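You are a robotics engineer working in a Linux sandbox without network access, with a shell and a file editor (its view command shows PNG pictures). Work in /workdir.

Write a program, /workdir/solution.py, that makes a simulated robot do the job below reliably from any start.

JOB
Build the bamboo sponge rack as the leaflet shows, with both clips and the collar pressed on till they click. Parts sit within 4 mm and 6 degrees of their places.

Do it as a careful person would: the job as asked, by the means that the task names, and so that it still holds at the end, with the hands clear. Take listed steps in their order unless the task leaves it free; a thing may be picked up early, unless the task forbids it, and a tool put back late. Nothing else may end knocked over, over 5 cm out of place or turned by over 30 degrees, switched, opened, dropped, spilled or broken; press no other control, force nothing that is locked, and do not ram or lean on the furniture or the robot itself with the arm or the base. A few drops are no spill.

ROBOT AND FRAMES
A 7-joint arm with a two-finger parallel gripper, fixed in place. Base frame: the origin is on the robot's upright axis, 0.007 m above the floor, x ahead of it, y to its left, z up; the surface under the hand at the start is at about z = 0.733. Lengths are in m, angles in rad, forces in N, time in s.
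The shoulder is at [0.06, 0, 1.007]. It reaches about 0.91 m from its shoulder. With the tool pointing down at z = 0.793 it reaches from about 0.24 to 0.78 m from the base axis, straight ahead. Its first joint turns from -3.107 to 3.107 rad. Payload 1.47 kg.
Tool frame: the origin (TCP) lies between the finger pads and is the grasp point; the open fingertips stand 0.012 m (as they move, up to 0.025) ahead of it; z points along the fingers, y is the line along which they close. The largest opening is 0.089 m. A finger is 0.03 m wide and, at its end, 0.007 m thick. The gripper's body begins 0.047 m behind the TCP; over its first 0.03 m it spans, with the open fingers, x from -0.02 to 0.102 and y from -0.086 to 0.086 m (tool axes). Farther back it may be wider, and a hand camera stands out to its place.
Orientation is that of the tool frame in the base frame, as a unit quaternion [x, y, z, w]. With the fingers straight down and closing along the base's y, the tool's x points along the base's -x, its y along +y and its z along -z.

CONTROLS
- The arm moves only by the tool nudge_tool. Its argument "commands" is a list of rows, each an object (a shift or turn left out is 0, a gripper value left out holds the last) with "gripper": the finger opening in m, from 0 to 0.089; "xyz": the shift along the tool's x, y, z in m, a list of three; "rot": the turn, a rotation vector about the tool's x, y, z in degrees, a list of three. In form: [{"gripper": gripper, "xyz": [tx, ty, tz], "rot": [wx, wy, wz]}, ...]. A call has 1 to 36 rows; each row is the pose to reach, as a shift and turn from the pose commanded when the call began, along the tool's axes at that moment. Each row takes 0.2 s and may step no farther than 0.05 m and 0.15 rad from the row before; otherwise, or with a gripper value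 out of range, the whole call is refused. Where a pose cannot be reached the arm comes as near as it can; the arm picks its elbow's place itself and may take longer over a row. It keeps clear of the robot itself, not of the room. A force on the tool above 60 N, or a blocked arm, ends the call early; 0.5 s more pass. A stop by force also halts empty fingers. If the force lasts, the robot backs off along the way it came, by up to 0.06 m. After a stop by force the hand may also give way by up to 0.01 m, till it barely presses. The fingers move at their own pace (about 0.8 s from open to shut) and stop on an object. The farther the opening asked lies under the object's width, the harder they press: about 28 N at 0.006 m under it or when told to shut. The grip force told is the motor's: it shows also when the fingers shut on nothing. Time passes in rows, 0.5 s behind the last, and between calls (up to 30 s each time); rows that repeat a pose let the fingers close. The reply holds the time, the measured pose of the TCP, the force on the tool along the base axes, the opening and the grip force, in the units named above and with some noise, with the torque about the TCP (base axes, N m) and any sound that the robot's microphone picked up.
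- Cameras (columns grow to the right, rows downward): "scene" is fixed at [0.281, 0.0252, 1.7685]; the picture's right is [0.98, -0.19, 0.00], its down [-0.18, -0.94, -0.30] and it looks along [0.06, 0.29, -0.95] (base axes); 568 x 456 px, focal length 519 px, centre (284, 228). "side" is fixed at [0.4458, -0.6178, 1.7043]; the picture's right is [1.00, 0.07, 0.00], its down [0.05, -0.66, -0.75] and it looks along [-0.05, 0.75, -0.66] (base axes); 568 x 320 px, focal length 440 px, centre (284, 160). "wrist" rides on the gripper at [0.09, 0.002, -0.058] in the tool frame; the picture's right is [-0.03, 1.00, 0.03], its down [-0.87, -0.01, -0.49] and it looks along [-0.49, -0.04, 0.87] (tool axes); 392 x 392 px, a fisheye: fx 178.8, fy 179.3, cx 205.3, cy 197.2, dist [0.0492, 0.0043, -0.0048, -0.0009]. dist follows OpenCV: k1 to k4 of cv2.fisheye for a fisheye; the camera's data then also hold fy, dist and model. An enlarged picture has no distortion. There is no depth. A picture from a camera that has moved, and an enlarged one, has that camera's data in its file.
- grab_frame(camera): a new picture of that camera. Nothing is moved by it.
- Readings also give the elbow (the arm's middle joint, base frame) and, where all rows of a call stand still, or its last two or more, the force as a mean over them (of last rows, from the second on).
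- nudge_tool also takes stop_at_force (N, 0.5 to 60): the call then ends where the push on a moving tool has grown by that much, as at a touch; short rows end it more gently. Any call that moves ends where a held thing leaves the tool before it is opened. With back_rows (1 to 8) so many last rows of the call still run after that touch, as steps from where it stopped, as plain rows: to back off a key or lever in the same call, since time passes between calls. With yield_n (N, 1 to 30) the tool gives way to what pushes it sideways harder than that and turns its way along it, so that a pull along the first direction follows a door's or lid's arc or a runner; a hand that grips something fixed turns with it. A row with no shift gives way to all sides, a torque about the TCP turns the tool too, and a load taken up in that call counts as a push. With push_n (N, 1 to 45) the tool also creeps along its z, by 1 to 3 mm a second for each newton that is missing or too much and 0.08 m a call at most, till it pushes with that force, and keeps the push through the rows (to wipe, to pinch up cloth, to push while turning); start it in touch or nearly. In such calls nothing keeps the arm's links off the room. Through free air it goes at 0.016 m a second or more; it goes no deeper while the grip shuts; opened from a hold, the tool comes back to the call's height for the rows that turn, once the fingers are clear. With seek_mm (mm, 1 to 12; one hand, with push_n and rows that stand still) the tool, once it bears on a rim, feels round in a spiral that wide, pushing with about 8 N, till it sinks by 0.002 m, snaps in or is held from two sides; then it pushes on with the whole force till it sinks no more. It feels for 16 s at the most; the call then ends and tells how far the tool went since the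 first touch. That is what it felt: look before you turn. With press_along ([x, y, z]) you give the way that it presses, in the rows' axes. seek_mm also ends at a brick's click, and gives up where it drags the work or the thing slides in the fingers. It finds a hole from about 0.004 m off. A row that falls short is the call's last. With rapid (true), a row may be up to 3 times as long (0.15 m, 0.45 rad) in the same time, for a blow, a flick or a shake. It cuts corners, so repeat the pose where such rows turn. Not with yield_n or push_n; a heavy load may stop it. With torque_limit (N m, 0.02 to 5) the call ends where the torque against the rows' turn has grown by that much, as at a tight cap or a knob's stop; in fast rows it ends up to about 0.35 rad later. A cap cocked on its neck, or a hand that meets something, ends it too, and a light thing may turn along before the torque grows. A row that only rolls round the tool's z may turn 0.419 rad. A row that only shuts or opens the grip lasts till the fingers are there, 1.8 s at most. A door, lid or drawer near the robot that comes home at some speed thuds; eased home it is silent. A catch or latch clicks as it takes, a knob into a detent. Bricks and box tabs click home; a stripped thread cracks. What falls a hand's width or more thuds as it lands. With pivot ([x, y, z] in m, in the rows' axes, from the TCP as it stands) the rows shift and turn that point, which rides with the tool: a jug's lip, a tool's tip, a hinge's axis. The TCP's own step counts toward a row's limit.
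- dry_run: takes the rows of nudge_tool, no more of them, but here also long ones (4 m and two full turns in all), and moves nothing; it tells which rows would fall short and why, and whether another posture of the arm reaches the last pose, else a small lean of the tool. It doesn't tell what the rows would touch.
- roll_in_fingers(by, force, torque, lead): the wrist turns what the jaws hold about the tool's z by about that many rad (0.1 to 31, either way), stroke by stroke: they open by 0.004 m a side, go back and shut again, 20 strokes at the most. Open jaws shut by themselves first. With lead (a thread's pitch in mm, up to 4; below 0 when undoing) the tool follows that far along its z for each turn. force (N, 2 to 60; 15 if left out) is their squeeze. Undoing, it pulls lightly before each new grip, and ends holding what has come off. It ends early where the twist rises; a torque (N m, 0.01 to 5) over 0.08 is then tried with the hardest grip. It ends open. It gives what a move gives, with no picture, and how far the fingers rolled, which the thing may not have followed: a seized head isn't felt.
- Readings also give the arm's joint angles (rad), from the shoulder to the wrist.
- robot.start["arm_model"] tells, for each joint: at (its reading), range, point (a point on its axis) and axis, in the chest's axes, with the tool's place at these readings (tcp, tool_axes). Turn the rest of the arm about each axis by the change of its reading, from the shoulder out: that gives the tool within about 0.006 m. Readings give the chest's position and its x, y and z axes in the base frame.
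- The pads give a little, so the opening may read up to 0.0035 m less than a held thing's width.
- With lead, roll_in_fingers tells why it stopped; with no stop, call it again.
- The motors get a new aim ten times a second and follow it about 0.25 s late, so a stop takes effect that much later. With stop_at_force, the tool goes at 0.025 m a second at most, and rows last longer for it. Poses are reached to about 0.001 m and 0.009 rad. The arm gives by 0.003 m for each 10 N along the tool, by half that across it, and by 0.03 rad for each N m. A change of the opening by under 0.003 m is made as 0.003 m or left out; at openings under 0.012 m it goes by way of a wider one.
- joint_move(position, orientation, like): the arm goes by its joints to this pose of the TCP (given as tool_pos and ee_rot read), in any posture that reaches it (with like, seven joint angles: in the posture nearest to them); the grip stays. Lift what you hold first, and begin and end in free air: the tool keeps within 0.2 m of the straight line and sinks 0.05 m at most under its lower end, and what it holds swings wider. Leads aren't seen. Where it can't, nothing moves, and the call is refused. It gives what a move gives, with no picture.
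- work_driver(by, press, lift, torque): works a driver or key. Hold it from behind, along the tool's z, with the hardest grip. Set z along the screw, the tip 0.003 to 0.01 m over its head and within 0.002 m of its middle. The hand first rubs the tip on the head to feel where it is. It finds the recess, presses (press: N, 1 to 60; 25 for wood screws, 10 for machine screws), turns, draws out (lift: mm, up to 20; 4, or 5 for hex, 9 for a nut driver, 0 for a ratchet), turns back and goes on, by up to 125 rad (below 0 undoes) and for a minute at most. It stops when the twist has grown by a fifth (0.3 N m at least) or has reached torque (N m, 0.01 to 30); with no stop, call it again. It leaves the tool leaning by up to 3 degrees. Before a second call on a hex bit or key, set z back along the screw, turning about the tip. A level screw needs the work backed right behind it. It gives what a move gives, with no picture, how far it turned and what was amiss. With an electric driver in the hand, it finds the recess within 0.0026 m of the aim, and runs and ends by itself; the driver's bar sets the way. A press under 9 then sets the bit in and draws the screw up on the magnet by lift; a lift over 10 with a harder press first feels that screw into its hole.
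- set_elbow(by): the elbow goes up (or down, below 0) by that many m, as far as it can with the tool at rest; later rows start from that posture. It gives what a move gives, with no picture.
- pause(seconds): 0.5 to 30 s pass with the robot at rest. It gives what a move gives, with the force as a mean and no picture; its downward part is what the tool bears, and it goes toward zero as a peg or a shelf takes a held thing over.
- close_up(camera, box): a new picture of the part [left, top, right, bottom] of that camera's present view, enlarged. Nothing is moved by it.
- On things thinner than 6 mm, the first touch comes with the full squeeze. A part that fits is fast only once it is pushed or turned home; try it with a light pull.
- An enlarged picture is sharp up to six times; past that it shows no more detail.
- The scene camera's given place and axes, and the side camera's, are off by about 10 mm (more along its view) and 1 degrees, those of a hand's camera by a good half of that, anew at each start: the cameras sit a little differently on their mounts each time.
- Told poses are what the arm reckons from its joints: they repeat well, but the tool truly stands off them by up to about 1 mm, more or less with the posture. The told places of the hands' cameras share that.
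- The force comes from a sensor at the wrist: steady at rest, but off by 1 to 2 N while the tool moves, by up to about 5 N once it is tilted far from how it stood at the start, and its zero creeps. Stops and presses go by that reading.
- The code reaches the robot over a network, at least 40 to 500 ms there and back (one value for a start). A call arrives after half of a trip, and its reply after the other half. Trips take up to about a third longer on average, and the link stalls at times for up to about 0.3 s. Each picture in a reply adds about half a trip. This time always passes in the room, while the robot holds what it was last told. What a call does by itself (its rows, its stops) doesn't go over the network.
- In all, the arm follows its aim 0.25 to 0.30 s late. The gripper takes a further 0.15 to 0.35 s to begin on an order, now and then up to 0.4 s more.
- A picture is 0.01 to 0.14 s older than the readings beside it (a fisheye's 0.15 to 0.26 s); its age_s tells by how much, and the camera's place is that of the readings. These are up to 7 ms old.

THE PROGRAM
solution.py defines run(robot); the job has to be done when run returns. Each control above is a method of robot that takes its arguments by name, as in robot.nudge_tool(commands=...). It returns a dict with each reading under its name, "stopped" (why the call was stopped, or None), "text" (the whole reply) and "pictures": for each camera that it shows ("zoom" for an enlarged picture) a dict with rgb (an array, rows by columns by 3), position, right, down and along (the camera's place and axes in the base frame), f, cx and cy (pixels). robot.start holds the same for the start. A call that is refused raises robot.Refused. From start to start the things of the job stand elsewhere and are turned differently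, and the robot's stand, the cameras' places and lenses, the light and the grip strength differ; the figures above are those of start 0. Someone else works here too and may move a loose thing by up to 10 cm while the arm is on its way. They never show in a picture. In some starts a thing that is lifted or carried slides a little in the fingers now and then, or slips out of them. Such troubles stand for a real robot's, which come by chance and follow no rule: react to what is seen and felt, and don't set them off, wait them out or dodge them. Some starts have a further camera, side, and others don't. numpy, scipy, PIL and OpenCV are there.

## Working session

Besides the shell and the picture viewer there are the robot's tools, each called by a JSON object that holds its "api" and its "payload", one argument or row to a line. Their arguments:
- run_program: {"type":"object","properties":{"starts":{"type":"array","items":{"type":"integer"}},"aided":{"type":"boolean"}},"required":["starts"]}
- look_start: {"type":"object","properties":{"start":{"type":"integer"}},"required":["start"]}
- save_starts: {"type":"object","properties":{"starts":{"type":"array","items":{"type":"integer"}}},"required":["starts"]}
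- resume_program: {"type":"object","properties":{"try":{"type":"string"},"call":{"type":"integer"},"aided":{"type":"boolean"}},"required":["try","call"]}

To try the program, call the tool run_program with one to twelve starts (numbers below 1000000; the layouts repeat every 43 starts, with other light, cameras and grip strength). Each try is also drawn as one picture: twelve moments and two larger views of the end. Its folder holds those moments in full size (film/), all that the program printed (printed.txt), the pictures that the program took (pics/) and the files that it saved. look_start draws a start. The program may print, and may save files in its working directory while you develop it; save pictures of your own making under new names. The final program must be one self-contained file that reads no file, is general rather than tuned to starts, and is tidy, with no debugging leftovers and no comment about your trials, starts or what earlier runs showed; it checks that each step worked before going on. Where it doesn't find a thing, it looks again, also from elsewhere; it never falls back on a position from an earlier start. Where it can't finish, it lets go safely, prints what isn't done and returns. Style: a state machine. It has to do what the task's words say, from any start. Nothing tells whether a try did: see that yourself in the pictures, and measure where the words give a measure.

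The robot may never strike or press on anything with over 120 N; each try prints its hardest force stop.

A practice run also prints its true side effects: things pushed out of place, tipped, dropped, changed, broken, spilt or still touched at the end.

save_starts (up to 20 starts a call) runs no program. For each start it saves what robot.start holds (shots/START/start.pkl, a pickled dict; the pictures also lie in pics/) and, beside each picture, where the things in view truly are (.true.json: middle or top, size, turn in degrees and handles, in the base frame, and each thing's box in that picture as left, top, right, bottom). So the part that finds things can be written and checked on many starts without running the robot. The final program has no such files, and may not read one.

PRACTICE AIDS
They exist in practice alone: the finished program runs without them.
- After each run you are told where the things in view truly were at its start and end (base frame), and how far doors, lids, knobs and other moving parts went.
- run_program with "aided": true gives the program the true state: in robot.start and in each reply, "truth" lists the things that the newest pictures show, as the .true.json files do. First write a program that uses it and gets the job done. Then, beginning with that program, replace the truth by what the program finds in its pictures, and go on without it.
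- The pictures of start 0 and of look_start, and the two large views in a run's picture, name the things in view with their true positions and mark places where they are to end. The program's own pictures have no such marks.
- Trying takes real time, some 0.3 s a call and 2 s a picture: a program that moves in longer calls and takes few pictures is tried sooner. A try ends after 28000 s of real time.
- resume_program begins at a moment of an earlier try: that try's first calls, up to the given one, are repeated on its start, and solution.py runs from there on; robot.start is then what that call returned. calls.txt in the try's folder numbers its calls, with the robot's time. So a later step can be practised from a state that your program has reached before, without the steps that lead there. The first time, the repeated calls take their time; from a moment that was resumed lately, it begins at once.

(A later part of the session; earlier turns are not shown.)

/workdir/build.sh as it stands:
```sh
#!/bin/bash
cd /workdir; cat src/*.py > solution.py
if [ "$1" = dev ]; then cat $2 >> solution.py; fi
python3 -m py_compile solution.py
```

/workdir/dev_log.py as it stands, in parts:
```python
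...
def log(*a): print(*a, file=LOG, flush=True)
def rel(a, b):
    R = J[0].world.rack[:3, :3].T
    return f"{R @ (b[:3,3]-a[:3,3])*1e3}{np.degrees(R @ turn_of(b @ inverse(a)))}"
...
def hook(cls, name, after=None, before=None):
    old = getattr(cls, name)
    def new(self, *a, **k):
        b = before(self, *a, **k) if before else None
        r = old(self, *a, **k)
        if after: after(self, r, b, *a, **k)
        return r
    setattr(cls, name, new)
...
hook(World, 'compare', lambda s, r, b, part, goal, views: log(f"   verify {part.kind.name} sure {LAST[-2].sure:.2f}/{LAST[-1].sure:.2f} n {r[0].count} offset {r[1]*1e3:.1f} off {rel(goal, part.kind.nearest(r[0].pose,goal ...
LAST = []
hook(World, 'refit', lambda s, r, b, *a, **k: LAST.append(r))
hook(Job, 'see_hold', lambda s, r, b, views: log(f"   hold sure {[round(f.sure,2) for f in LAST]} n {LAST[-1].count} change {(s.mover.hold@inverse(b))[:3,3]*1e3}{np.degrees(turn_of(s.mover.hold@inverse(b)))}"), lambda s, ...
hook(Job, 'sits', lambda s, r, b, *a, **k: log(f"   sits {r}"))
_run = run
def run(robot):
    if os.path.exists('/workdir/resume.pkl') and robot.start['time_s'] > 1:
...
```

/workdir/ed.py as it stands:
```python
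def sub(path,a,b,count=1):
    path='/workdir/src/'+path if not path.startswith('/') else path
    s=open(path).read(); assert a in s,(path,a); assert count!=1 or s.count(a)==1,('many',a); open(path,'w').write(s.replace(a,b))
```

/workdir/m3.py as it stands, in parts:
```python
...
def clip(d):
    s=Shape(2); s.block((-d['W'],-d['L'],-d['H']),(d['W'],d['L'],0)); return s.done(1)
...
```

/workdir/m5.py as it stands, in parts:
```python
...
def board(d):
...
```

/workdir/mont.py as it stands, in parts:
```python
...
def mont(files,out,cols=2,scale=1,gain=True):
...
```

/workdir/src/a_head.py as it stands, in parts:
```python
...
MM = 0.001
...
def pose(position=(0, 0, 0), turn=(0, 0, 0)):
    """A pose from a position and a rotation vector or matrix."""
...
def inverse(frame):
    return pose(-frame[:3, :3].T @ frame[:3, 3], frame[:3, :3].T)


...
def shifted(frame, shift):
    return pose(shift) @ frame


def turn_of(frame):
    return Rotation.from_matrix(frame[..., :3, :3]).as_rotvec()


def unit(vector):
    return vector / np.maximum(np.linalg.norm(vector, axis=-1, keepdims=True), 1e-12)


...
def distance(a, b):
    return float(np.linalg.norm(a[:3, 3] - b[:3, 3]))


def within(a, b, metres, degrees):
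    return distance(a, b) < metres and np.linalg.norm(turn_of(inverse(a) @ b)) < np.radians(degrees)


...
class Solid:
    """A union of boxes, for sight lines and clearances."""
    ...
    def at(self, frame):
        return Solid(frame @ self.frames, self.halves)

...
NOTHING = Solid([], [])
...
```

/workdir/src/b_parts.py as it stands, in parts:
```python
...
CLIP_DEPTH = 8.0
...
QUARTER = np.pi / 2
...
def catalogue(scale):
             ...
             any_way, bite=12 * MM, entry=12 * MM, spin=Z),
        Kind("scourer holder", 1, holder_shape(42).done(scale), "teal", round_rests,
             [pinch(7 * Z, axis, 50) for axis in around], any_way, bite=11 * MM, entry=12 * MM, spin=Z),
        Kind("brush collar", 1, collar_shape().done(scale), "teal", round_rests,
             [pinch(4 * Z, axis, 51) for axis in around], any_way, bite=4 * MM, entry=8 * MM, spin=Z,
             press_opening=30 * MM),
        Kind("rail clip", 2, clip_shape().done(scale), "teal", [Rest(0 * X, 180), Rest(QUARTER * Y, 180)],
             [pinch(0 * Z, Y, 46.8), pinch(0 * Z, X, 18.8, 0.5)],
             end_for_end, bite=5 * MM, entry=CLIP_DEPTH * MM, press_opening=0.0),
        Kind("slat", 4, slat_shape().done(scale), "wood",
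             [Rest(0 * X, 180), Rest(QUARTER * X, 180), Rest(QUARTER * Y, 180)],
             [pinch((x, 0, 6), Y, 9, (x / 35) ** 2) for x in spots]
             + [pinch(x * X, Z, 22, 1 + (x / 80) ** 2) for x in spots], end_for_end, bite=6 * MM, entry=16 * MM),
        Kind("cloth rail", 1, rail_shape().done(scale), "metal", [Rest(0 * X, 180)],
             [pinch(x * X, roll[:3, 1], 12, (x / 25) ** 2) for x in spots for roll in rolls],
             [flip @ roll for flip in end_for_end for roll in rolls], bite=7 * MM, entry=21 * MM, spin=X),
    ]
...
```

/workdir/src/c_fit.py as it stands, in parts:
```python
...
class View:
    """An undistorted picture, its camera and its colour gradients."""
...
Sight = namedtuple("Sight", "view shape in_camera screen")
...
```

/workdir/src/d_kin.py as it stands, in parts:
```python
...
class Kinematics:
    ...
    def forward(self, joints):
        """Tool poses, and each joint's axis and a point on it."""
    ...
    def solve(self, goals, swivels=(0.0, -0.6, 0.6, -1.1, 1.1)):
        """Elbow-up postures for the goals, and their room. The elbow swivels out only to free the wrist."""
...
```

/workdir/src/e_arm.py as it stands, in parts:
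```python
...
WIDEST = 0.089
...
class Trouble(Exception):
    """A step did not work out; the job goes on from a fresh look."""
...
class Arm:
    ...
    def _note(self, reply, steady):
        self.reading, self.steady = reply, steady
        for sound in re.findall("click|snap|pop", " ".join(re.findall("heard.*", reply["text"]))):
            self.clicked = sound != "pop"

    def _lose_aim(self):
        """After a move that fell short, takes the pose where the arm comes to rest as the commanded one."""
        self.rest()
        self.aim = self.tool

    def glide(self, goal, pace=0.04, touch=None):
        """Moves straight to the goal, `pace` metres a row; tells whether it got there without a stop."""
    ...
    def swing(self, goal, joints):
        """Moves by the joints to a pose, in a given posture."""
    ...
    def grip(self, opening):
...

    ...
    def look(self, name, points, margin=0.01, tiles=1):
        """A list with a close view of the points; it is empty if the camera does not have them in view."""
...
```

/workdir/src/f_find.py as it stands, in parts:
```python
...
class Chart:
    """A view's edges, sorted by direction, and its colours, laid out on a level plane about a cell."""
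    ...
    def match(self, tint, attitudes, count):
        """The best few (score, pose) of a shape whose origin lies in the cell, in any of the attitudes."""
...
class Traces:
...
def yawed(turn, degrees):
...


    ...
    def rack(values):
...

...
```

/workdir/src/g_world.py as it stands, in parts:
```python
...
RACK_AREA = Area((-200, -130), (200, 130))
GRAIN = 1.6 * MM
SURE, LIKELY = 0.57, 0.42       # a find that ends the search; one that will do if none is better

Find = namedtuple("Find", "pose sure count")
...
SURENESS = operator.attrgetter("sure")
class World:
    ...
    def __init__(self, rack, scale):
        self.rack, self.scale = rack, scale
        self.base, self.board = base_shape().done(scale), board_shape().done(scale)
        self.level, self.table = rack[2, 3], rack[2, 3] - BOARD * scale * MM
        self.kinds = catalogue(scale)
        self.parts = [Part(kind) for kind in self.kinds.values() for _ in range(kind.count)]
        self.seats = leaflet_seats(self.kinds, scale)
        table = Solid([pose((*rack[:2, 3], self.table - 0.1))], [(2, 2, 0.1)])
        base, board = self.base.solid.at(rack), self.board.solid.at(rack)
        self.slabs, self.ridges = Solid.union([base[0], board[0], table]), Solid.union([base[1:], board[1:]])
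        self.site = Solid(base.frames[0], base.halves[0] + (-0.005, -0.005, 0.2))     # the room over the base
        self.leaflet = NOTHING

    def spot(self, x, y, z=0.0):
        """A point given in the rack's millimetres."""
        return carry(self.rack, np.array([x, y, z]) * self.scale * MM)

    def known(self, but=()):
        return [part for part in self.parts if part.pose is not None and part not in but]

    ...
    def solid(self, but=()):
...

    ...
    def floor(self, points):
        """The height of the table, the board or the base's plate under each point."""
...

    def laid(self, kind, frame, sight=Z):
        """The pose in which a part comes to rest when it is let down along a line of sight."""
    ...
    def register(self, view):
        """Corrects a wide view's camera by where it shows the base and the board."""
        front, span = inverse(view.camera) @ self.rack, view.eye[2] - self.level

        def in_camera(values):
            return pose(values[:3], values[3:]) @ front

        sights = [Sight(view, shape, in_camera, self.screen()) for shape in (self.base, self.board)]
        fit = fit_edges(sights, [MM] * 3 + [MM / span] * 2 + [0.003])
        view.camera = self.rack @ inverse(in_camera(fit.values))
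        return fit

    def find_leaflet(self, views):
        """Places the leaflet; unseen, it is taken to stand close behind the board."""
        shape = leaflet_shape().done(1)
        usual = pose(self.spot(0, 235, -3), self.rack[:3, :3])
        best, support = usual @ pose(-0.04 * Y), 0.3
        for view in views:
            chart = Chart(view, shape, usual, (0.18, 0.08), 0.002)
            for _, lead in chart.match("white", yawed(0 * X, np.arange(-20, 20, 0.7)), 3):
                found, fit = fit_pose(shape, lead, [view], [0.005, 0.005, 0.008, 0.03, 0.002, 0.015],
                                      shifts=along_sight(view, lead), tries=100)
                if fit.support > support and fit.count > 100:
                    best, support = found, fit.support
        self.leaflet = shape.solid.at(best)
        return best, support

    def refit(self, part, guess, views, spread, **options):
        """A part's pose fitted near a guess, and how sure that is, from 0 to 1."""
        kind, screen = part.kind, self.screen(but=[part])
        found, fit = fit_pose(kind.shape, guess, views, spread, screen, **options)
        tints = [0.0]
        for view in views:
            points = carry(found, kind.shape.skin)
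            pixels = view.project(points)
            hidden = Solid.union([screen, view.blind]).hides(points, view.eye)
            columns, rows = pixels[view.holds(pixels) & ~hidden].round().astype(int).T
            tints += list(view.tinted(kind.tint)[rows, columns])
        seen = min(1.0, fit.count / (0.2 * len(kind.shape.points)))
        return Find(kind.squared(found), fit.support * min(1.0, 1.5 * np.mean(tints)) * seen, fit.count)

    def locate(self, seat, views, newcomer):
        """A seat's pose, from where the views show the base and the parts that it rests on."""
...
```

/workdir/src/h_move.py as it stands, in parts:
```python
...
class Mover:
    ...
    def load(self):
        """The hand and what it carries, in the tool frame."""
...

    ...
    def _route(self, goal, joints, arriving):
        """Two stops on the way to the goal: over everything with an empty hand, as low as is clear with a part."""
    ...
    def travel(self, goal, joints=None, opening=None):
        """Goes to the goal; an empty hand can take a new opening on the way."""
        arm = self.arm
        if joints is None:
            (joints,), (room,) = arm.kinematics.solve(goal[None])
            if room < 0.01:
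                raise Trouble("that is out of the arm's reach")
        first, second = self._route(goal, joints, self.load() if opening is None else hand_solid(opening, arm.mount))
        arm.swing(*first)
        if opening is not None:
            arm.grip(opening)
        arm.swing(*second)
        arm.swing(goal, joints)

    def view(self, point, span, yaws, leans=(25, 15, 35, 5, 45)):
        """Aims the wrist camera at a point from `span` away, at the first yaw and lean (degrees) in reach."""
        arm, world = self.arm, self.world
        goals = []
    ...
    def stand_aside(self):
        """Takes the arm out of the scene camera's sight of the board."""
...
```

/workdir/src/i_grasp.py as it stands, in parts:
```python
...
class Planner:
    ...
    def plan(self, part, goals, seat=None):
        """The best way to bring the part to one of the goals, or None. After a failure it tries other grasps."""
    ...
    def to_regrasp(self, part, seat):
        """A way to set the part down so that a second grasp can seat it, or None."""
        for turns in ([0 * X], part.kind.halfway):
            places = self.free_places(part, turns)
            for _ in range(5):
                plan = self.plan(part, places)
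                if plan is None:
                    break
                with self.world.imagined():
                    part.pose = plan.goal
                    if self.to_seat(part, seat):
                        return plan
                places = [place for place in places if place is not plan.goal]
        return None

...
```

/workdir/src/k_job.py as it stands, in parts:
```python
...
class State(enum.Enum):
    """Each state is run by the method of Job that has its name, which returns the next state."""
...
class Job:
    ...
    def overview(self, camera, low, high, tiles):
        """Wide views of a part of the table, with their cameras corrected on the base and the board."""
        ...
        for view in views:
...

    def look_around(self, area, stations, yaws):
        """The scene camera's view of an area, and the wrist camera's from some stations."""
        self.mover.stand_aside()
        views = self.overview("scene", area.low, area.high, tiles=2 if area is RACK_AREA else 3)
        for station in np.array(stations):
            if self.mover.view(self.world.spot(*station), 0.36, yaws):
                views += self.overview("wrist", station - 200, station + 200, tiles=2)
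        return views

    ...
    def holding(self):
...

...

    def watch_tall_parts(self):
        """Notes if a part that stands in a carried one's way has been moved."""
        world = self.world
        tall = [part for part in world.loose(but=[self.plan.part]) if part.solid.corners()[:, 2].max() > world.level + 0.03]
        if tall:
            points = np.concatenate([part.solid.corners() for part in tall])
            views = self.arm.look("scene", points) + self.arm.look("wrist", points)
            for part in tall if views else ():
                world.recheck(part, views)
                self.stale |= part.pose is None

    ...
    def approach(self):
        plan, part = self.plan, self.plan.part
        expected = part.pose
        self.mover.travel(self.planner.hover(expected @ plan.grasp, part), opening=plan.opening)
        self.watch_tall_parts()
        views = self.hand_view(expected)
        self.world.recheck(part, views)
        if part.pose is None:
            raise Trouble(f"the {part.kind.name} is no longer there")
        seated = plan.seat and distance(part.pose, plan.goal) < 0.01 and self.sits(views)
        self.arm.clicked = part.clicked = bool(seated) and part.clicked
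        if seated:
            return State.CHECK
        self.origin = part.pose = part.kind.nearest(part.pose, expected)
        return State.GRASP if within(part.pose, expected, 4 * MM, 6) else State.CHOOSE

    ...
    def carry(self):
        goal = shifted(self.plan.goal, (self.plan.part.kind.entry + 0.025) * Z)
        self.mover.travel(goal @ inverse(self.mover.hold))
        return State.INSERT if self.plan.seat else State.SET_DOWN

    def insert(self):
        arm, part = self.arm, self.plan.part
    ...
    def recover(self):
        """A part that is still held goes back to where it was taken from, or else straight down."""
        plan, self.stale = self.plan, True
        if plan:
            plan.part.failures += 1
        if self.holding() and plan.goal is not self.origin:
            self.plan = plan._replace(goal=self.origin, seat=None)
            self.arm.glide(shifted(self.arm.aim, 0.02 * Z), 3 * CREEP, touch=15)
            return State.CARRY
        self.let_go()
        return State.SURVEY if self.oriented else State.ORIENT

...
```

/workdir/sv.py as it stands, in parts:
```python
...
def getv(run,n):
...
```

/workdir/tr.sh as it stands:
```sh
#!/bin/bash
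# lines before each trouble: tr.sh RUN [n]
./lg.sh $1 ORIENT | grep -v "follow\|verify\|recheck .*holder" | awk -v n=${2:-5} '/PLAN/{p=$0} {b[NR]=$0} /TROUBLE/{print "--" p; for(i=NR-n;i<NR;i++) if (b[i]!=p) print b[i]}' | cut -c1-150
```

```bash
cd /workdir && python3 - <<'E'
from ed import sub
sub('b_parts.py',"entry=CLIP_DEPTH * MM, press_opening=0.0),","entry=CLIP_DEPTH * MM, press_opening=0.0,\n             halfway=(QUARTER * Y, -QUARTER * Y, 1.83 * Y, -1.83 * Y)),")
sub('i_grasp.py',"                    part.pose = plan.goal\n","                    part.pose = self.world.laid(part.kind, plan.goal)\n")
sub('/workdir/dev_log.py',"_run = run\n",'''DROPS = eval(open('/workdir/DROPS').read()).get(int(os.getcwd().split('start')[-1].split('_')[0]), []) if os.path.exists('/workdir/DROPS') else []
RNG = np.random.default_rng()
def b_carry(j):
    if j.plan.seat and j.world.seats.index(j.plan.seat) in DROPS:
        DROPS.remove(j.world.seats.index(j.plan.seat)); arm = j.arm
        goal = shifted(j.plan.goal, (j.plan.part.kind.entry + 0.025) * Z) @ inverse(j.mover.hold)
        a, b = j.mover._route(goal, arm.kinematics.solve(goal[None])[0][0], j.mover.load()); arm.swing(*a)
        q = a[1] + RNG.uniform(.15, .9) * (b[1] - a[1]); arm.swing(arm.kinematics.forward(q[None])[0][0], q)
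        arm.grip(WIDEST); arm.grip(max(0, j.plan.width - .01)); log('   DROPPED'); raise Trouble('practice drop')
hook(Job, 'carry', None, b_carry)
hook(Job, 'step', lambda s, r, b, state: setattr(s, 'troubles', s.troubles - (len(DROPS) < b)), lambda s, state: len(DROPS))
_run = run
''')
E
N=3 python3 tq.py 8; echo "{3:[0,3,7,10],6:[1,4,6,8,9,11]}" > DROPS; ./build.sh dev dev_log.py
```

```text
rail clip 8 up: 3 | 5 | 3
rail clip 8 down: 5,16 | 5,4,16 | 10,15
rail clip 8 +Y: 7 | 3,16 | 16
rail clip 8 +X: 1,8 | FAIL(-167,-52) | 12
```

{"api": "run_program", "payload": {
  "starts": [16,3,6]
}}

```text
start 16: the program ran to its end; ended at 1050 s after 628 calls; force stops 0; side effects: none; picture: runs/022_start16/film.png
truly, at the start (base frame, m): end panel middle [0.589, 0.332, 0.816], turned 133.0 degrees; end panel middle [0.622, 0.298, 0.816], turned 133.0 degrees; slat middle [0.217, 0.462, 0.76], turned -46.0 degrees; slat middle [0.566, 0.528, 0.743], turned 130.0 degrees; slat middle [0.177, 0.758, 0.743], turned 55.0 degrees; slat middle [0.219, 0.657, 0.76], turned -137.0 degrees; cloth rail middle [0.192, 0.686, 0.758], turned -137.0 degrees; brush holder middle [0.722, 0.253, 0.795], turned 131.0 degrees; scourer holder middle [0.677, 0.189, 0.77], turned -69.0 degrees; rail clip middle [0.375, 0.301, 0.757], turned -167.0 degrees; rail clip middle [0.494, 0.233, 0.757], turned -18.0 degrees; brush collar middle [0.562, 0.137, 0.758], turned -40.0 degrees
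truly, at the end (base frame, m): end panel middle [0.437, 0.408, 0.829], turned -47.0 degrees; end panel middle [0.327, 0.526, 0.829], turned -47.0 degrees; slat middle [0.394, 0.479, 0.806], turned -47.0 degrees; slat middle [0.355, 0.443, 0.806], turned 133.0 degrees; slat middle [0.336, 0.424, 0.806], turned 133.0 degrees; slat middle [0.375, 0.461, 0.806], turned 133.0 degrees; cloth rail middle [0.181, 0.696, 0.758], turned -137.0 degrees; brush holder middle [0.709, 0.26, 0.795], turned 131.0 degrees; scourer holder middle [0.664, 0.196, 0.77], turned -69.0 degrees; rail clip middle [0.363, 0.31, 0.757], turned -167.0 degrees; rail clip middle [0.481, 0.241, 0.757], turned -19.0 degrees; brush collar middle [0.549, 0.145, 0.758], turned -40.0 degrees; rack base middle [0.409, 0.437, 0.765], turned -47.0 degrees; rack parts board middle [0.416, 0.444, 0.752], turned -47.0 degrees
Could not line it up with its seat and let it in: the seat of the slat is not to be made out.
Could not bring it over its goal: that is out of the arm's reach.
Could not take the part and lift it: the fingers missed the slat.
Could not take the part and lift it: the fingers missed the slat.
Could not see that the part sits in its seat: the slat is not in its seat.
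Could not plan the next move: no slat is to be had.
real 1135 troubles 12 open 7

start 3: the program ran to its end; ended at 1230 s after 780 calls; force stops 0; side effects: none; picture: runs/022_start3/film.png
truly, at the start (base frame, m): end panel middle [0.609, 0.307, 0.816], turned 137.0 degrees; end panel middle [0.644, 0.275, 0.816], turned 137.0 degrees; slat middle [0.312, 0.522, 0.761], turned -133.0 degrees; slat middle [0.283, 0.548, 0.761], turned -133.0 degrees; slat middle [0.255, 0.575, 0.761], turned -133.0 degrees; slat middle [0.226, 0.602, 0.761], turned -133.0 degrees; cloth rail middle [0.118, 0.641, 0.753], turned -78.0 degrees; brush holder middle [0.583, 0.132, 0.795], turned 166.0 degrees; scourer holder middle [0.724, 0.249, 0.77], turned -132.0 degrees; rail clip middle [0.271, 0.4, 0.758], turned 39.0 degrees; rail clip middle [0.614, 0.054, 0.758], turned 163.0 degrees; brush collar middle [0.438, 0.215, 0.759], turned 145.0 degrees
truly, at the end (base frame, m): end panel middle [0.467, 0.365, 0.829], turned -43.0 degrees; end panel middle [0.352, 0.473, 0.829], turned -43.0 degrees; slat middle [0.385, 0.393, 0.806], turned 137.0 degrees; slat middle [0.367, 0.374, 0.806], turned 137.0 degrees; slat middle [0.404, 0.412, 0.806], turned 137.0 degrees; slat middle [0.421, 0.431, 0.806], turned 137.0 degrees; cloth rail middle [0.447, 0.459, 0.88], turned -43.0 degrees; brush holder middle [0.542, 0.349, 0.808], turned 172.0 degrees; scourer holder middle [0.488, 0.291, 0.783], turned -75.0 degrees; rail clip middle [0.505, 0.405, 0.895], turned -43.0 degrees; rail clip middle [0.389, 0.513, 0.895], turned 137.0 degrees; brush collar middle [0.542, 0.349, 0.853], turned -172.0 degrees
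Could not bring it over its goal: practice drop.
Could not bring it over its goal: the arm was held up.
Could not bring it over its goal: practice drop.
Could not bring it over its goal: practice drop.
Could not bring it over its goal: practice drop.
real 1237 troubles 1 open 0

start 6: the program ran to its end; ended at 1254 s after 999 calls; force stops 0; side effects: none; picture: runs/022_start6/film.png
truly, at the start (base frame, m): end panel middle [0.552, 0.338, 0.828], turned 140.0 degrees; end panel middle [0.59, 0.305, 0.828], turned 140.0 degrees; slat middle [0.226, 0.55, 0.77], turned -130.0 degrees; slat middle [0.287, 0.661, 0.77], turned 135.0 degrees; slat middle [0.163, 0.604, 0.77], turned -130.0 degrees; slat middle [0.131, 0.631, 0.77], turned -130.0 degrees; cloth rail middle [0.044, 0.681, 0.762], turned -10.0 degrees; brush holder middle [0.734, 0.282, 0.806], turned -170.0 degrees; scourer holder middle [0.623, 0.184, 0.78], turned 91.0 degrees; rail clip middle [0.438, 0.195, 0.767], turned 26.0 degrees; rail clip middle [0.479, 0.227, 0.767], turned 6.0 degrees; brush collar middle [0.543, 0.13, 0.768], turned 14.0 degrees; rack base middle [0.367, 0.417, 0.775], turned -40.0 degrees
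truly, at the end (base frame, m): end panel middle [0.397, 0.392, 0.842], turned -40.0 degrees; end panel middle [0.27, 0.5, 0.842], turned -40.0 degrees; slat middle [0.31, 0.417, 0.817], turned 140.0 degrees; slat middle [0.346, 0.46, 0.817], turned 140.0 degrees; slat middle [0.328, 0.439, 0.817], turned 140.0 degrees; slat middle [0.292, 0.396, 0.817], turned 140.0 degrees; cloth rail middle [0.368, 0.493, 0.897], turned -40.0 degrees; brush holder middle [0.479, 0.379, 0.82], turned -108.0 degrees; scourer holder middle [0.423, 0.314, 0.794], turned 102.0 degrees; rail clip middle [0.308, 0.545, 0.912], turned 139.0 degrees; rail clip middle [0.433, 0.438, 0.913], turned -40.0 degrees; brush collar middle [0.479, 0.379, 0.868], turned 4.0 degrees
Could not bring it over its goal: practice drop.
Could not bring it over its goal: practice drop.
Could not bring it over its goal: practice drop.
Could not bring it over its goal: practice drop.
Could not bring it over its goal: practice drop.
Could not bring it over its goal: practice drop.
real 1198 troubles 0 open 0
```

```bash
cd /workdir; f=runs/022_start16/log.txt; grep PLAN $f | sed 's/  */ /g' | cut -c1-140 | head -8; n=$(grep -n "TROUBLE" $f | head -1 | cut -d: -f1); sed -n "$((n-30)),$((n))p" $f | grep -v view | sed 's/  */ /g' | cut -c1-130
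```

```text
 PLAN slat seat None cost 8.3 from [ 26.5 174.4 -7.4] to [256.5 -57. 4.2] w 21 open 27 lean [15. 14.8] tcp [80.7 26.3 0.6]
 PLAN end panel seat 0 cost 0.5 from [233. 57.2 66.5] to [-121.3 0. 79.8] w 10 open 26 lean [0.1 0. ] tcp [-0. 56. 60.3]
 PLAN end panel seat 1 cost 1.3 from [185. 57.1 67. ] to [40.2 0. 79.8] w 10 open 26 lean [0. 0.2] tcp [ 0. 55.9 60.3]
 PLAN slat seat 2 cost 0.2 from [-165. -126.1 10.8] to [-40.6 17.1 56.1] w 9 open 25 lean [0.2 0.1] tcp [-0. 0. 24.5]
 PLAN slat seat 3 cost 1.4 from [-305.1 9.1 10.6] to [-40.6 -9.5 56.1] w 9 open 25 lean [0. 0.] tcp [ 0. 0. 24.5]
 PLAN slat seat None cost 6.3 from [255.8 -57. 5.4] to [-228. -114. 97.8] w 21 open 37 lean [45. 45.1] tcp [98.9 14.7 0. ]
 PLAN slat seat 4 cost 13.3 from [-227.7 -114.4 98.4] to [-40.6 -36.1 56.1] w 9 open 25 lean [45. 45.1] tcp [110.2 -0. 19. ]
 PLAN slat seat None cost 6.8 from [-408.1 47.8 -6.7] to [-228. -114. 97.8] w 21 open 37 lean [45. 45.1] tcp [-13.4 -25.3 0. ]
 locate sure 0.28 n 245 off [ 0.3 -2.3 1.8][-0.2 -0.4 -0.4] part-seat [-0. 2.5 45.8][0.4 3.4 0.4]
 t 560.2 at [ 70.2 -65.2 93.5] F [0.8 0.4 0.1] w 8.5 
 hold sure [0.62] n 134 change [-0.8 -0.1 -0.2][-0.1 2.5 0. ]
 locate sure 0.26 n 442 off [-0.5 -2.4 0.3][-0.2 0.2 -0.4] part-seat [ 1.1 0.5 26. ][0.2 1.8 0.1]
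 t 562.8 at [ 68.9 -65.9 91.5] F [ 0.6 0.7 -0.1] w 8.5 
 hold sure [0.72] n 134 change [-0.9 -0. -0.6][-0.1 0.8 0. ]
 locate sure 0.25 n 636 off [-0.9 -2.4 -0.4][-0.4 0.6 -0.4] part-seat [ 1.3 0.3 22.5][0.2 0.4 0.1]
 t 565.4 at [ 67.5 -65.4 90.6] F [0.6 0.5 0. ] w 8.5 
 hold sure [0.77] n 131 change [-0.7 -0. 0.3][-0. 0.1 -0. ]
 locate sure 0.26 n 656 off [-2.2 -2.5 -1. ][-0.1 -0.1 -0.4] part-seat [ 1.8 0.3 21. ][-0.4 0.9 0. ]
 t 568.1 at [ 66. -65.4 89.5] F [0.9 0.6 0.3] w 8.5 
 t 572.2 at [ 67.1 -65. 71.6] F [ 1.2 -0.3 5.5] w 8.5 
 t 573.7 at [ 67.3 -64.9 71.6] F [0.4 0.3 3.2] w 8.5 
 hold sure [0.54] n 132 change [1. 0.3 0.1][ 0.6 3.4 -0.5]
 locate sure 0.25 n 645 off [-2.4 -1.9 0. ][ 0.5 -0.3 -0.7] part-seat [ 0.3 -0.6 7.2][-0.4 4. 1.2]
 verify slat sure 0.40/0.55 n 131 offset 16.2 off [ 0.2 -0.6 8.6][-0.9 5.2 1.1]
 sits False
 t 577.0 at [ 67.4 -65. 90.8] F [ 0.5 0.5 -0.1] w 8.5 
== INSERT real 585 sim 577.0
 hold sure [0.54] n 132 change [0.7 0.2 0.2][0. 2.5 0. ]
 locate sure 0.29 n 664 off [-3.1 -2.4 1.8][ 0.1 0. -0.2] part-seat [-0.1 0. 29.5][-0.1 6. 0.6]
 t 580.2 at [ 66.5 -65.6 93.3] F [0.4 0.6 0. ] w 8.5 
 hold sure [0.58] n 136 change [ 0.9 -0.2 1.7][-0.2 2.9 0.1]
 locate sure 0.24 n 736 off [-0.3 -2.2 -1.1][-0.2 -0.5 -0.5] part-seat [-5. 0.6 28.4][0.4 3.2 0.2]
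 TROUBLE
```

```bash
cd /workdir && f=runs/022_start16/log.txt; awk '/PLAN slat seat 3/,/PLAN slat seat 4/' $f | grep -v "view\|recheck .*holder" | sed 's/  */ /g' | cut -c1-110 | sed -n '22,$p'; echo ....;  awk '/PLAN slat seat 4/{n++} n==1' $f | grep -v "view" | sed 's/  */ /g' | cut -c1-110 | sed -n '2,22p'
```

```text
 t 353.8 at [-41.7 -9.8 100.6] F [-0.7 0.3 0. ] w 8.5 
 hold sure [0.79] n 90 change [ 0.2 0.1 -0.9][-0.1 -0.7 -0.1]
 locate sure 0.66 n 948 off [-0.2 0.3 0.4][-0.2 0.2 0.1] part-seat [-0.5 -0.1 20.8][ 0.2 -0.6 -0. ]
 t 357.5 at [-41.6 -9.5 98.5] F [-0.6 0.7 -0.3] w 8.5 
 t 361.6 at [-41.5 -8.5 80.8] F [-1. 0.6 4.3] w 8.5 
 t 363.1 at [-41.4 -8.5 80.9] F [-1.2 -0.2 2.9] w 8.5 
 hold sure [0.87] n 89 change [-0.1 -0.1 0.4][0. 0.4 0.1]
 locate sure 0.63 n 1254 off [-0.2 0.4 0.5][-0.3 0.2 0.1] part-seat [-0.2 0.5 0.6][ 0.2 0.2 -0.1]
 verify slat sure 0.87/0.87 n 89 offset 0.7 off [-0.2 0.4 0.2][-0. -0. -0.1]
 sits True
== RELEASE real 406 sim 363.1
 t 366.4 at [-41.2 -8.4 79.9] F [-0.5 0.8 -0.3] w 14.4 
 t 369.6 at [-42.1 -8.4 134.9] F [-0.3 0.4 0.1] w 14.4 
== CHECK real 410 sim 369.6
 locate sure 0.62 n 1202 off [-0.2 0.4 0.5][-0.4 0.2 0.1] part-seat [-0.1 0.5 0.3][ 0.2 0.2 -0. ]
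 verify slat sure 0.87/0.87 n 142 offset 0.6 off [-0.4 0.4 0. ][-0. -0.2 -0. ]
 sits True
 verify slat sure 0.84/0.84 n 147 offset 1.2 off [-0.5 1. 0.2][-0.2 -0. 0.1]
== CHOOSE real 411 sim 369.6
 PLAN slat seat None cost 6.3 from [255.8 -57. 5.4] to [-228. -114. 97.8] w 21 open 37 lean [45. 45.1] tcp [98
== APPROACH real 415 sim 369.6
 t 375.4 at [-41. -8.7 205.9] F [-0.4 0.2 0.3] w 14.4 
 t 377.6 at [-41.2 -8.7 205.5] F [-0.5 0.3 0.3] w 36.4 
 t 381.8 at [ 233.1 -153.4 208.9] F [-0.4 0.4 0.2] w 36.4 
 t 384.6 at [ 232.8 -153.8 74.8] F [0. 0.7 0.2] w 36.4 
 t 386.1 at [ 232.6 -153.6 75.1] F [0. 0.7 0.3] w 36.4 
 recheck slat sure 0.75 n 173 moved [ 1. 1.2 -0.6][ 0.1 0.2 -0.4]
== GRASP real 424 sim 386.1
 t 389.6 at [ 234. -152.4 64.3] F [-0.1 0.4 0.3] w 36.4 
 t 393.9 at [ 233.2 -152.7 20.5] F [-0.8 0.4 0.4] w 36.4 STOP stopped in row 17: touch 
 t 395.3 at [ 233.4 -152.4 20.8] F [-0.5 1. 0.6] w 36.4 
 t 396.8 at [ 233.4 -152.4 21.8] F [-0.5 0.7 0.4] w 36.4 
 t 398.8 at [ 233.4 -152.4 21.8] F [-0.6 0.5 0.5] w 20.9 
 t 401.5 at [ 233.8 -152.4 52.2] F [-0.6 0.6 0.1] w 20.9 
== CARRY real 436 sim 401.5
 t 404.8 at [ 233.3 -153. 208.6] F [-0.3 0.7 0.1] w 20.9 
 t 407.4 at [ 200.2 -104.2 241.3] F [-0.5 0.9 0. ] w 20.9 
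 t 409.2 at [155.7 -66.4 275.2] F [0.2 0.6 2.2] w 20.9 
 t 411.0 at [102.2 -41.3 304.6] F [-0.1 0.5 0. ] w 20.9 
 t 412.6 at [ 43.2 -29.5 328.8] F [0. 0.5 0.5] w 20.9 
 t 415.9 at [-222.8 -131.5 377.4] F [-0.1 0.8 0.2] w 20.9 
 t 417.8 at [-222.5 -130.6 238.1] F [0.1 0.7 0.3] w 20.9 
== SET_DOWN real 451 sim 417.8
 t 419.1 at [-222.6 -130.5 238. ] F [0.2 0.8 0.3] w 20.9 
 hold sure [0.59] n 170 change [ 0.5 -0.5 0.3][-0.3 -1.7 0.4]
 t 423.0 at [-222.9 -130.7 203.6] F [-0.1 0.2 0.1] w 20.9 
 t 426.0 at [-222.5 -130.8 198.1] F [0.2 0.7 0.8] w 20.9 STOP stopped in row 11: touch 
 t 427.4 at [-222.6 -130.7 198.2] F [0.4 0.6 0.6] w 20.9 
== RELEASE real 460 sim 427.4
 t 429.4 at [-222.6 -130.7 198.1] F [0.4 0.7 0.5] w 26.8 
 t 432.7 at [-223.1 -130.8 253.6] F [0.1 0.6 0.6] w 26.8 
== CHOOSE real 467 sim 432.7
 PLAN slat seat 4 cost 13.3 from [-227.7 -114.4 98.4] to [-40.6 -36.1 56.1] w 9 open 25 lean [45. 45.1] tcp [1
....
== APPROACH real 468 sim 432.7
 t 435.4 at [-223.1 -130.8 253.5] F [0.2 0.6 0.7] w 23.9 
 t 440.2 at [-209.4 -108.9 263.3] F [0.4 0.3 0.1] w 23.9 
 t 441.5 at [-209.5 -109. 263.5] F [0.4 0.2 0.1] w 23.9 
 recheck brush holder sure 0.86 n 221 moved [ 0.1 0.2 -0.7][-0. 0. 0.]
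 recheck scourer holder sure 0.75 n 176 moved [ 0.4 0.3 -1.4][0.2 0.1 0. ]
 recheck slat sure 0.93 n 137 moved [-1.3 3. -0.6][ 0.1 -0.1 -0.8]
== GRASP real 473 sim 441.5
 t 444.6 at [-210.8 -106.2 253.3] F [-0.1 0.5 -0.1] w 23.9 
 t 448.8 at [-211.2 -106.4 207.8] F [ 0.2 0.8 -0.5] w 23.9 
 t 451.1 at [-211.1 -106.3 208. ] F [ 0.2 0.7 -0.4] w 8.5 
 t 453.7 at [-210.7 -106.5 238.3] F [ 0.5 0.5 -0.4] w 8.5 
== CARRY real 480 sim 453.7
 t 456.1 at [-211. -106.4 367.3] F [ 0.1 0.3 -0.4] w 8.5 
 t 459.0 at [-151.3 -36. 189.1] F [-0.3 0.5 -0.1] w 8.5 
 t 461.0 at [-151.2 -36.5 117. ] F [-0.1 0.1 0. ] w 8.5 
== INSERT real 486 sim 461.0
 t 462.3 at [-151.1 -36.6 116.7] F [-0.3 0. 0. ] w 8.5 
 hold sure [0.85] n 132 change [-0.5 -0.1 -0.5][-0. 0.3 -0. ]
 locate sure 0.54 n 509 off [-0.2 0.9 0.4][-0. 0.1 0.1] part-seat [-0.9 -1.3 42.1][ 0.1 -0.3 -0.1]
 t 465.7 at [-150.3 -35.7 96.4] F [-0.3 0. -0.1] w 8.5 
```

```bash
cd /workdir && f=runs/022_start16/log.txt; awk '/PLAN slat seat 4/{n++} n==1' $f | grep -v "view" | sed 's/  */ /g' | cut -c1-130 | sed -n '23,85p' | awk '/^ t/{gsub(/[\[\]]/," "); if ($8*$8+$9*$9+$10*$10<6 && !/STOP|heard/) {printf "(%s %s %s %s) ",$2,$4,$5,$6; next}} /^ (hold|verify)/{next} {print}'
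```

```text
 locate sure 0.50 n 997 off [-0.3 0.8 0.6][-0. 0. 0.] part-seat [-0. -0.4 21.3][ 0.2 -0.3 -0.1]
(468.5 -150.3 -35.3 94.1) (472.6 -150.5 -35. 74.8)  locate sure 0.49 n 1445 off [-0.5 0.8 1. ][-0.1 -0.2 0. ] part-seat [ 0.2 0.1 -0.5][ 0.3 -0.2 -0.2]
 sits True
== RELEASE real 499 sim 472.6
(475.9 -150.2 -35.1 73.9) (479.1 -150.2 -34.8 128.8) == CHECK real 503 sim 479.1
 locate sure 0.50 n 1426 off [-0.5 0.8 1. ][-0.1 -0.2 0. ] part-seat [ 0. 0.1 -0.7][ 0.2 -0.2 -0.2]
 sits True
== CHOOSE real 504 sim 479.1
 PLAN slat seat None cost 6.8 from [-408.1 47.8 -6.7] to [-228. -114. 97.8] w 21 open 37 lean [45. 45.1] tcp [-13.4 -25.3 0. ]
== APPROACH real 506 sim 479.1
(483.9 -150.4 -35.4 208.7) (486.1 -150.4 -35.4 208.2) (488.7 -405.7 34.7 207.8) (490.2 -405.8 34.5 73.2) (491.5 -405.8 34.9 72.8)  recheck brush holder sure 0.87 n 221 moved [-0. -0. 0.][-0. -0. -0.]
 recheck scourer holder sure 0.77 n 177 moved [-0. -0. 0.][ 0. -0. -0.]
 recheck slat sure 0.77 n 175 moved [ 1.3 0.3 -0.3][-0.2 0. 0. ]
== GRASP real 512 sim 491.5
(494.6 -404.1 35. 62.9) (498.9 -403.7 35.1 17.8) (501.1 -404.1 34.9 18.) (503.8 -403.9 35. 48.2) == CARRY real 518 sim 503.8
(505.4 -403.4 35.3 149.8) (508.4 -221.6 -89.5 231.) (509.8 -222.1 -89.1 151.7) == SET_DOWN real 523 sim 509.8
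(511.3 -221.9 -89.2 151.7) (515.1 -222.1 -89.6 116.3)  t 518.0 at  -221.9 -89.6 111.7  F  -0.2 0.4 0.3  w 20.9 STOP stopped in row 10: touch 
(519.3 -221.9 -89.6 111.7) == RELEASE real 533 sim 519.3
(521.4 -221.8 -89.6 111.7) (527.8 -221.2 -91.7 246.) == CHOOSE real 539 sim 527.8
 PLAN slat seat 5 cost 14.5 from [-227.6 -114.4 98.4] to [-40.6 -62.7 56.1] w 9 open 25 lean [30. 60.3] tcp [-111. -0. 15.]
== APPROACH real 540 sim 527.8
(530.1 -222.4 -89.8 246.4) (531.8 -222.4 -89.6 246.5) (534.9 -242.9 -111.1 264.1) (536.3 -242.2 -111.4 263.9) (537.6 -242.3 -111.5 264.)  recheck brush holder sure 0.60 n 443 moved [-0.1 -0.4 0.7][-0. 0. 0.]
 recheck scourer holder sure 0.59 n 355 moved [-0.1 -0.4 0.7][-0.1 0.1 -0. ]
 recheck slat sure 0.92 n 159 moved [ 0.7 0. -0.5][-0. 0.4 -0.3]
== GRASP real 546 sim 537.6
(541.2 -240.8 -110.7 254.3) (545.4 -241.2 -111. 209.2) (547.5 -241.3 -110.9 209.4) (550.2 -241.4 -110.7 239.1) == CARRY real 553 sim 550.2
(551.6 -241. -110.9 288.5) 
```

```bash
cd /workdir && f=runs/022_start16/log.txt; grep -A8 " t 550.2" $f | sed 's/  */ /g' | cut -c1-150; grep -n "55[0-9]\.[0-9]" runs/022_start16/calls.txt | cut -c1-260; v=$(grep -A8 " t 550.2" $f | grep view | awk '{print $2}'); python3 sv.py 022_start16 480 $((v-3)) $v $((v+1))
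```

```text
 t 550.2 at [-241.4 -110.7 239.1] F [0.2 0.4 0.3] w 8.5 
== CARRY real 553 sim 550.2
 t 551.6 at [-241. -110.9 288.5] F [-0.3 0. 0.4] w 8.5 
 t 555.6 at [ 70.7 -62.8 112.1] F [ 0. 0.4 -0.2] w 8.5 
== INSERT real 559 sim 555.6
 t 556.9 at [ 70.7 -62.8 112.3] F [ 0.6 0.8 -0.1] w 8.5 
 view 60 wrist (783, 359)
 hold sure [0.52] n 135 change [ 0.1 0.2 -0.7][ 0.2 2.8 -0.2]
 locate sure 0.28 n 245 off [ 0.3 -2.3 1.8][-0.2 -0.4 -0.4] part-seat [-0. 2.5 45.8][0.4 3.4 0.4]
331:331 550.2 s nudge_tool
332:332 551.6 s joint_move
333:333 555.6 s joint_move
334:334 556.9 s pause
335:335 557.2 s close_up
336:336 557.7 s close_up
```

View /tmp/m.png

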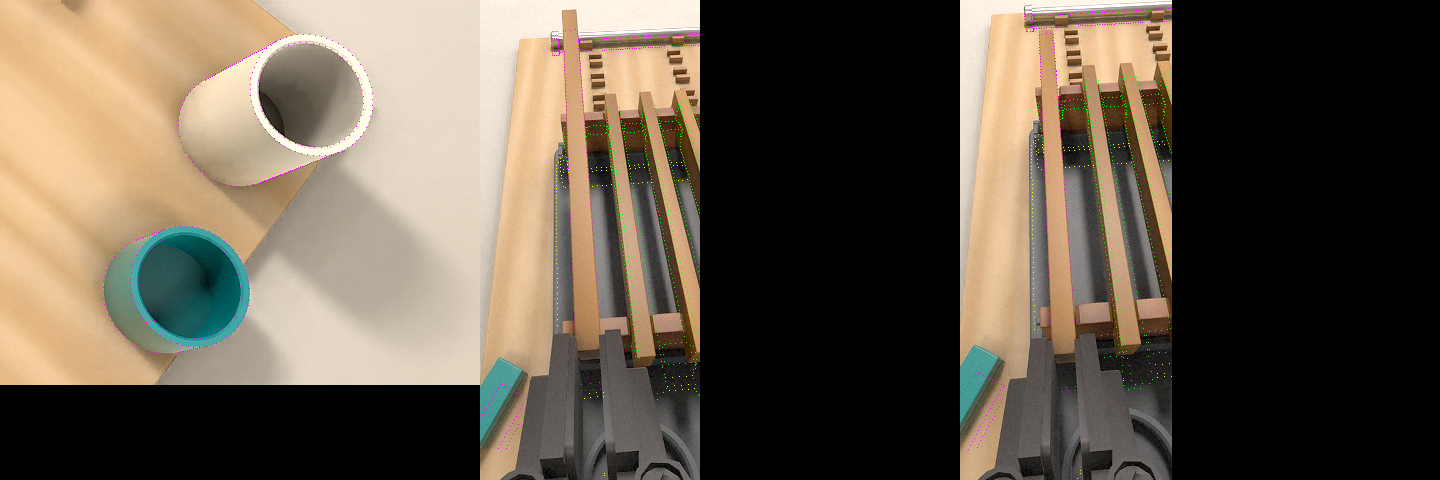

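```bash
cd /workdir && f=runs/022_start16/log.txt; grep -A6 "== SURVEY" $f | grep "view.*scene" | head -3; cat > t21.py <<'E'
from sv import *
a,b=[getv('022_start16',int(n))[0].rgb.astype(float) for n in sys.argv[1:3]]
g=[x.mean(2)/x.mean()*120 for x in (a,b)]
im=np.dstack([g[0],g[1],g[1]]).clip(0,255).astype('uint8'); mont([cv2.resize(im,None,fx=.42,fy=.42,interpolation=cv2.INTER_AREA)],'/tmp/m.png',1,1,False)
E
python3 t21.py 9 $(grep -A6 "== SURVEY" $f | grep "view.*scene" | sed -n 2p | awk '{print $2}')
```

```text
   view 9 scene (1368, 1512)
   view 67 scene (1368, 1512)
   view 78 scene (1368, 1512)
```

View /tmp/m.png

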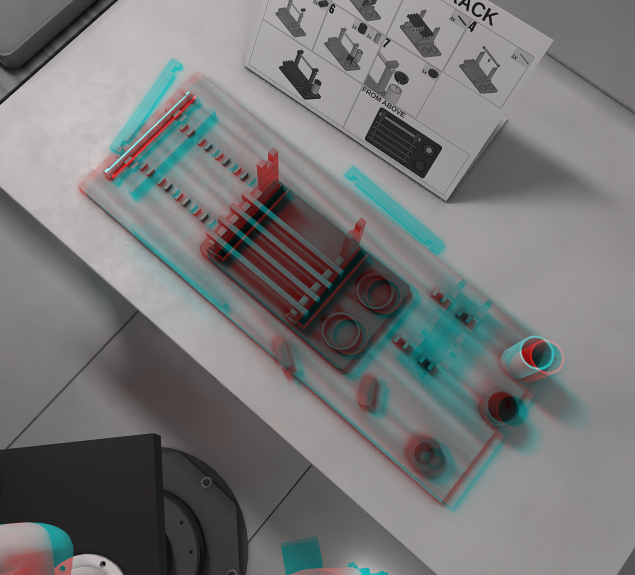

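```bash
cd /workdir && python3 - <<'E'
from ed import sub
sub('g_world.py','''        self.rack, self.scale = rack, scale
''','''        self.scale = scale
''')
sub('g_world.py','''        table = Solid([pose((*rack[:2, 3], self.table - 0.1))], [(2, 2, 0.1)])
''','''        self.leaflet = NOTHING
        self._place(rack)

    def _place(self, rack):
        self.rack = rack
        table = Solid([pose((*rack[:2, 3], self.table - 0.1))], [(2, 2, 0.1)])
''')
sub('g_world.py','''# the room over the base
        self.leaflet = NOTHING
''','''# the room over the base
''')
sub('g_world.py','''        view.camera = self.rack @ inverse(in_camera(fit.values))
        return fit
''','''        view.camera = self.rack @ inverse(in_camera(fit.values))

    def board_motion(self, view):
        """How the board, with the base on it, has been moved on the table; None if it has not."""
        front, screen = inverse(view.camera), self.screen()

        def near(guess, spread):
            def moved(values):
                return guess @ pose((*values[:2], 0), values[2] * Z)

            sights = [Sight(view, shape, lambda values: front @ moved(values), screen.at(guess @ inverse(self.rack)))
                      for shape in (self.base, self.board)]
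            fit = fit_edges(sights, [spread, spread, spread / 0.3])
            return Find(moved(fit.values), fit.support, fit.count)

        there = near(self.rack, 0.7 * MM)
        if there.sure > SURE:
            return None
        leads = Chart(view, self.board, self.rack, (0.13, 0.13), 3 * MM).match("wood", yawed(0 * X, BOARD_TURNS), 6)
        best = max([there] + [near(lead, 3 * MM) for _, lead in leads], key=SURENESS)
        if best.sure < max(1.15 * there.sure, LIKELY) or within(best.pose, self.rack, 2 * MM, 0.5):
            return None
        return best.pose @ inverse(self.rack)

    def taken_along(self, frame, motion):
        """Where a thing ends when the board moves."""
        return motion @ frame if self.floor(frame[:3, 3]) > self.table + MM else frame

    def move_board(self, motion):
        for part in self.known():
            part.pose = self.taken_along(part.pose, motion)
        self._place(motion @ self.rack)
''')
sub('g_world.py','''        self.leaflet = shape.solid.at(best)
        return best, support
''','''        self.leaflet = shape.solid.at(best)
''')
sub('g_world.py',"GRAIN = 1.6 * MM\n","BOARD_TURNS = np.arange(-30, 30, 0.5)\nGRAIN = 1.6 * MM\n")
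sub('k_job.py','''        self.mover.stand_aside()
        views = self.overview("scene"''','''        self.mover.stand_aside()
        self.follow_board()
        views = self.overview("scene"''')
sub('k_job.py','''    def watch_tall_parts(self):''','''    def follow_board(self):
        """Tells whether the board has been moved; what stands or is to stand on it has then gone along."""
        world = self.world
        views = self.arm.look("scene", carry(world.rack, world.board.corners), 0.02)
        motion = world.board_motion(views[0]) if views else None
        if motion is None:
            return False
        if self.mover.held:
            self.plan = self.plan._replace(goal=world.taken_along(self.plan.goal, motion))
            self.origin = None if self.origin is None else world.taken_along(self.origin, motion)
        world.move_board(motion)
        self.stale = True
        return True

    def watch_tall_parts(self):''')
sub('k_job.py','''opening=plan.opening)
        self.watch_tall_parts()
''','''opening=plan.opening)
        if self.follow_board():
            return State.CHOOSE
        self.watch_tall_parts()
''')
sub('k_job.py','''        self.mover.travel(goal @ inverse(self.mover.hold))
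''','''        self.mover.travel(goal @ inverse(self.mover.hold))
        if self.follow_board():
            return State.CARRY
''')
sub('k_job.py','''        if self.holding() and plan.goal is not self.origin:
            self.plan = plan._replace(goal=self.origin, seat=None)
''','''        if self.holding() and self.origin is not None:
            self.follow_board()
            self.plan, self.origin = plan._replace(goal=self.origin, seat=None), None
''')
sub('h_move.py','''        arm.swing(*second)
        arm.swing(goal, joints)
''','''        arm.swing(*second)
        straight_down = np.allclose(second[0][:2], goal[:2]) and distance(second[0], goal) > 0.03
        if straight_down and not arm.glide(goal, 0.01, touch=8):
            raise Trouble("the hand met something on its way down")
        arm.swing(goal, joints)
''')
sub('/workdir/dev_log.py',"LAST = []\n","""SUP = []
_fe = fit_edges
def fit_edges(*a, **k):
    r = _fe(*a, **k); SUP.append(round(r.support, 2)); return r
hook(World, 'board_motion', lambda s, r, b, view: log(f"   board {SUP} {'' if r is None else 'MOVED ' + rel(s.rack, r @ s.rack)}"), lambda s, view: SUP.clear())
LAST = []
""")
E
for r in 022_start3 022_start6 021_start0; do grep "locate sure" runs/$r/log.txt | awk '{print $3}' | sort | head -4 | tr '\n' ' '; echo -n " | hold "; grep "hold sure" runs/$r/log.txt | awk '{print $3}' | sort | head -4 | tr '\n' ' '; echo -n " | recheck "; awk '/== /{s=$2} s=="APPROACH" && /recheck/{for(i=1;i<NF;i++) if($i=="sure" && $(i+3)>30) print $(i+1) $(i-1)}' runs/$r/log.txt | sort | head -5 | tr '\n' ' '; echo; done
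cat > t21.py <<'E'
from sv import *
import off
v,s,w=getv('022_start16',67); d=pack=dict(rgb=cv2.resize(v.rgb,None,fx=.4,fy=.4,interpolation=cv2.INTER_AREA),f=v.focal*.4,cx=(v.centre[0]+.5)*.4,cy=(v.centre[1]+.5)*.4); v=View(d,v.camera,v.blind)
fe=off.fit_edges
def f(*a):
    r=fe(*a); print(round(r.support,2),end=' '); return r
off.fit_edges=f; t=time.time(); m=w.board_motion(v); print(time.time()-t,(inverse(w.rack)@m@w.rack)[:3,3]*1e3,np.degrees(turn_of(m))); w.move_board(m); print(w.board_motion(v))
w.move_board(w.rack@pose((.06,.07,0),.2*Z)@inverse(w.rack)); m=w.board_motion(v); print((inverse(w.rack)@inverse(m)@w.rack)[:3,3]*1e3,np.degrees(turn_of(m)))
E
python3 t21.py; ./tr.sh 022_start3 3 | grep -A3 -B0 "^--" | grep -B3 -A1 "left the tool" | cut -c1-140
```

```text
0.34 0.34 0.36 0.36  | hold [0.47, [0.47, [0.47, [0.5,  | recheck 0.44rail 0.45panel 0.49panel 0.49panel 0.53panel 
0.44 0.45 0.47 0.47  | hold [0.62] [0.62] [0.63] [0.64]  | recheck 0.48slat 0.55holder 0.61panel 0.61panel 0.61rail 
0.39 0.40 0.41 0.41  | hold [0.22, [0.53] [0.59] [0.59]  | recheck 0.50holder 0.52holder 0.59holder 0.59panel 0.60panel 
0.36 0.6 0.2 0.3 0.27 0.27 0.29 0.6116883754730225 [-14.86  -2.06   0.  ] [ 0.    0.   -0.22]
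0.56 0.59 0.28 0.28 0.28 0.24 0.22 None
0.07 0.57 0.27 0.22 0.23 0.44 0.32 [60.13 69.85  0.  ] [  0.     0.   -11.44]
 DROPPED
-- PLAN end panel seat 1 cost 1.3 from [182.3 55.8 66.2] to [39.5 0. 78.4] w 9 open 25 lean [0. 0.1] tcp [-0. 55. 59.5]
v29 recheck end panel sure 0.57 n 259 moved [-0. 0. 0.1][0.4 0. -0.1]
 t 245.7 at [91.2 38.2 195.8] F [-0.9 -0.2 -0.3] w 0.0 STOP the held thing left the tool ['stopped: the held thing left the tool; the comman
-- PLAN slat seat 3 cost 1.5 from [-220.8 8.9 11.3] to [-39.8 -9.3 55.] w 8 open 24 lean [0.2 0.1] tcp [0. 0. 24.4]
```

```bash
cd /workdir && python3 - <<'E'
from ed import sub
sub('/workdir/dev_log.py','''        arm.grip(WIDEST); arm.grip(''','''        q = q + .1 * (b[1] - a[1]); step = inverse(arm.aim) @ arm.kinematics.forward(q[None])[0][0]; step[:3, 3] -= step[:3, 3] @ arm.aim[2, :3] * arm.aim[2, :3]
        step = pose(unit(step[:3, 3]) * .025, unit(turn_of(step)) * min(.14, np.linalg.norm(turn_of(step))))
        arm._note(arm.robot.nudge_tool(commands=[{'xyz': (k * step[:3, 3]).tolist(), 'rot': np.degrees(k * turn_of(step)).tolist(), 'gripper': j.plan.width + .02} for k in (0, 1, 2, 3)]), True); arm._lose_aim(); arm.grip(''')
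sub('/workdir/dev_log.py',"RNG.uniform(.15, .9)","RNG.uniform(.0, .7)")
E
echo "{2:[0,1],11:[0,1,2],13:[0,1],17:[0,1,5],19:[0,1]}" > DROPS; ./build.sh dev dev_log.py
```

```text
(no output)
```

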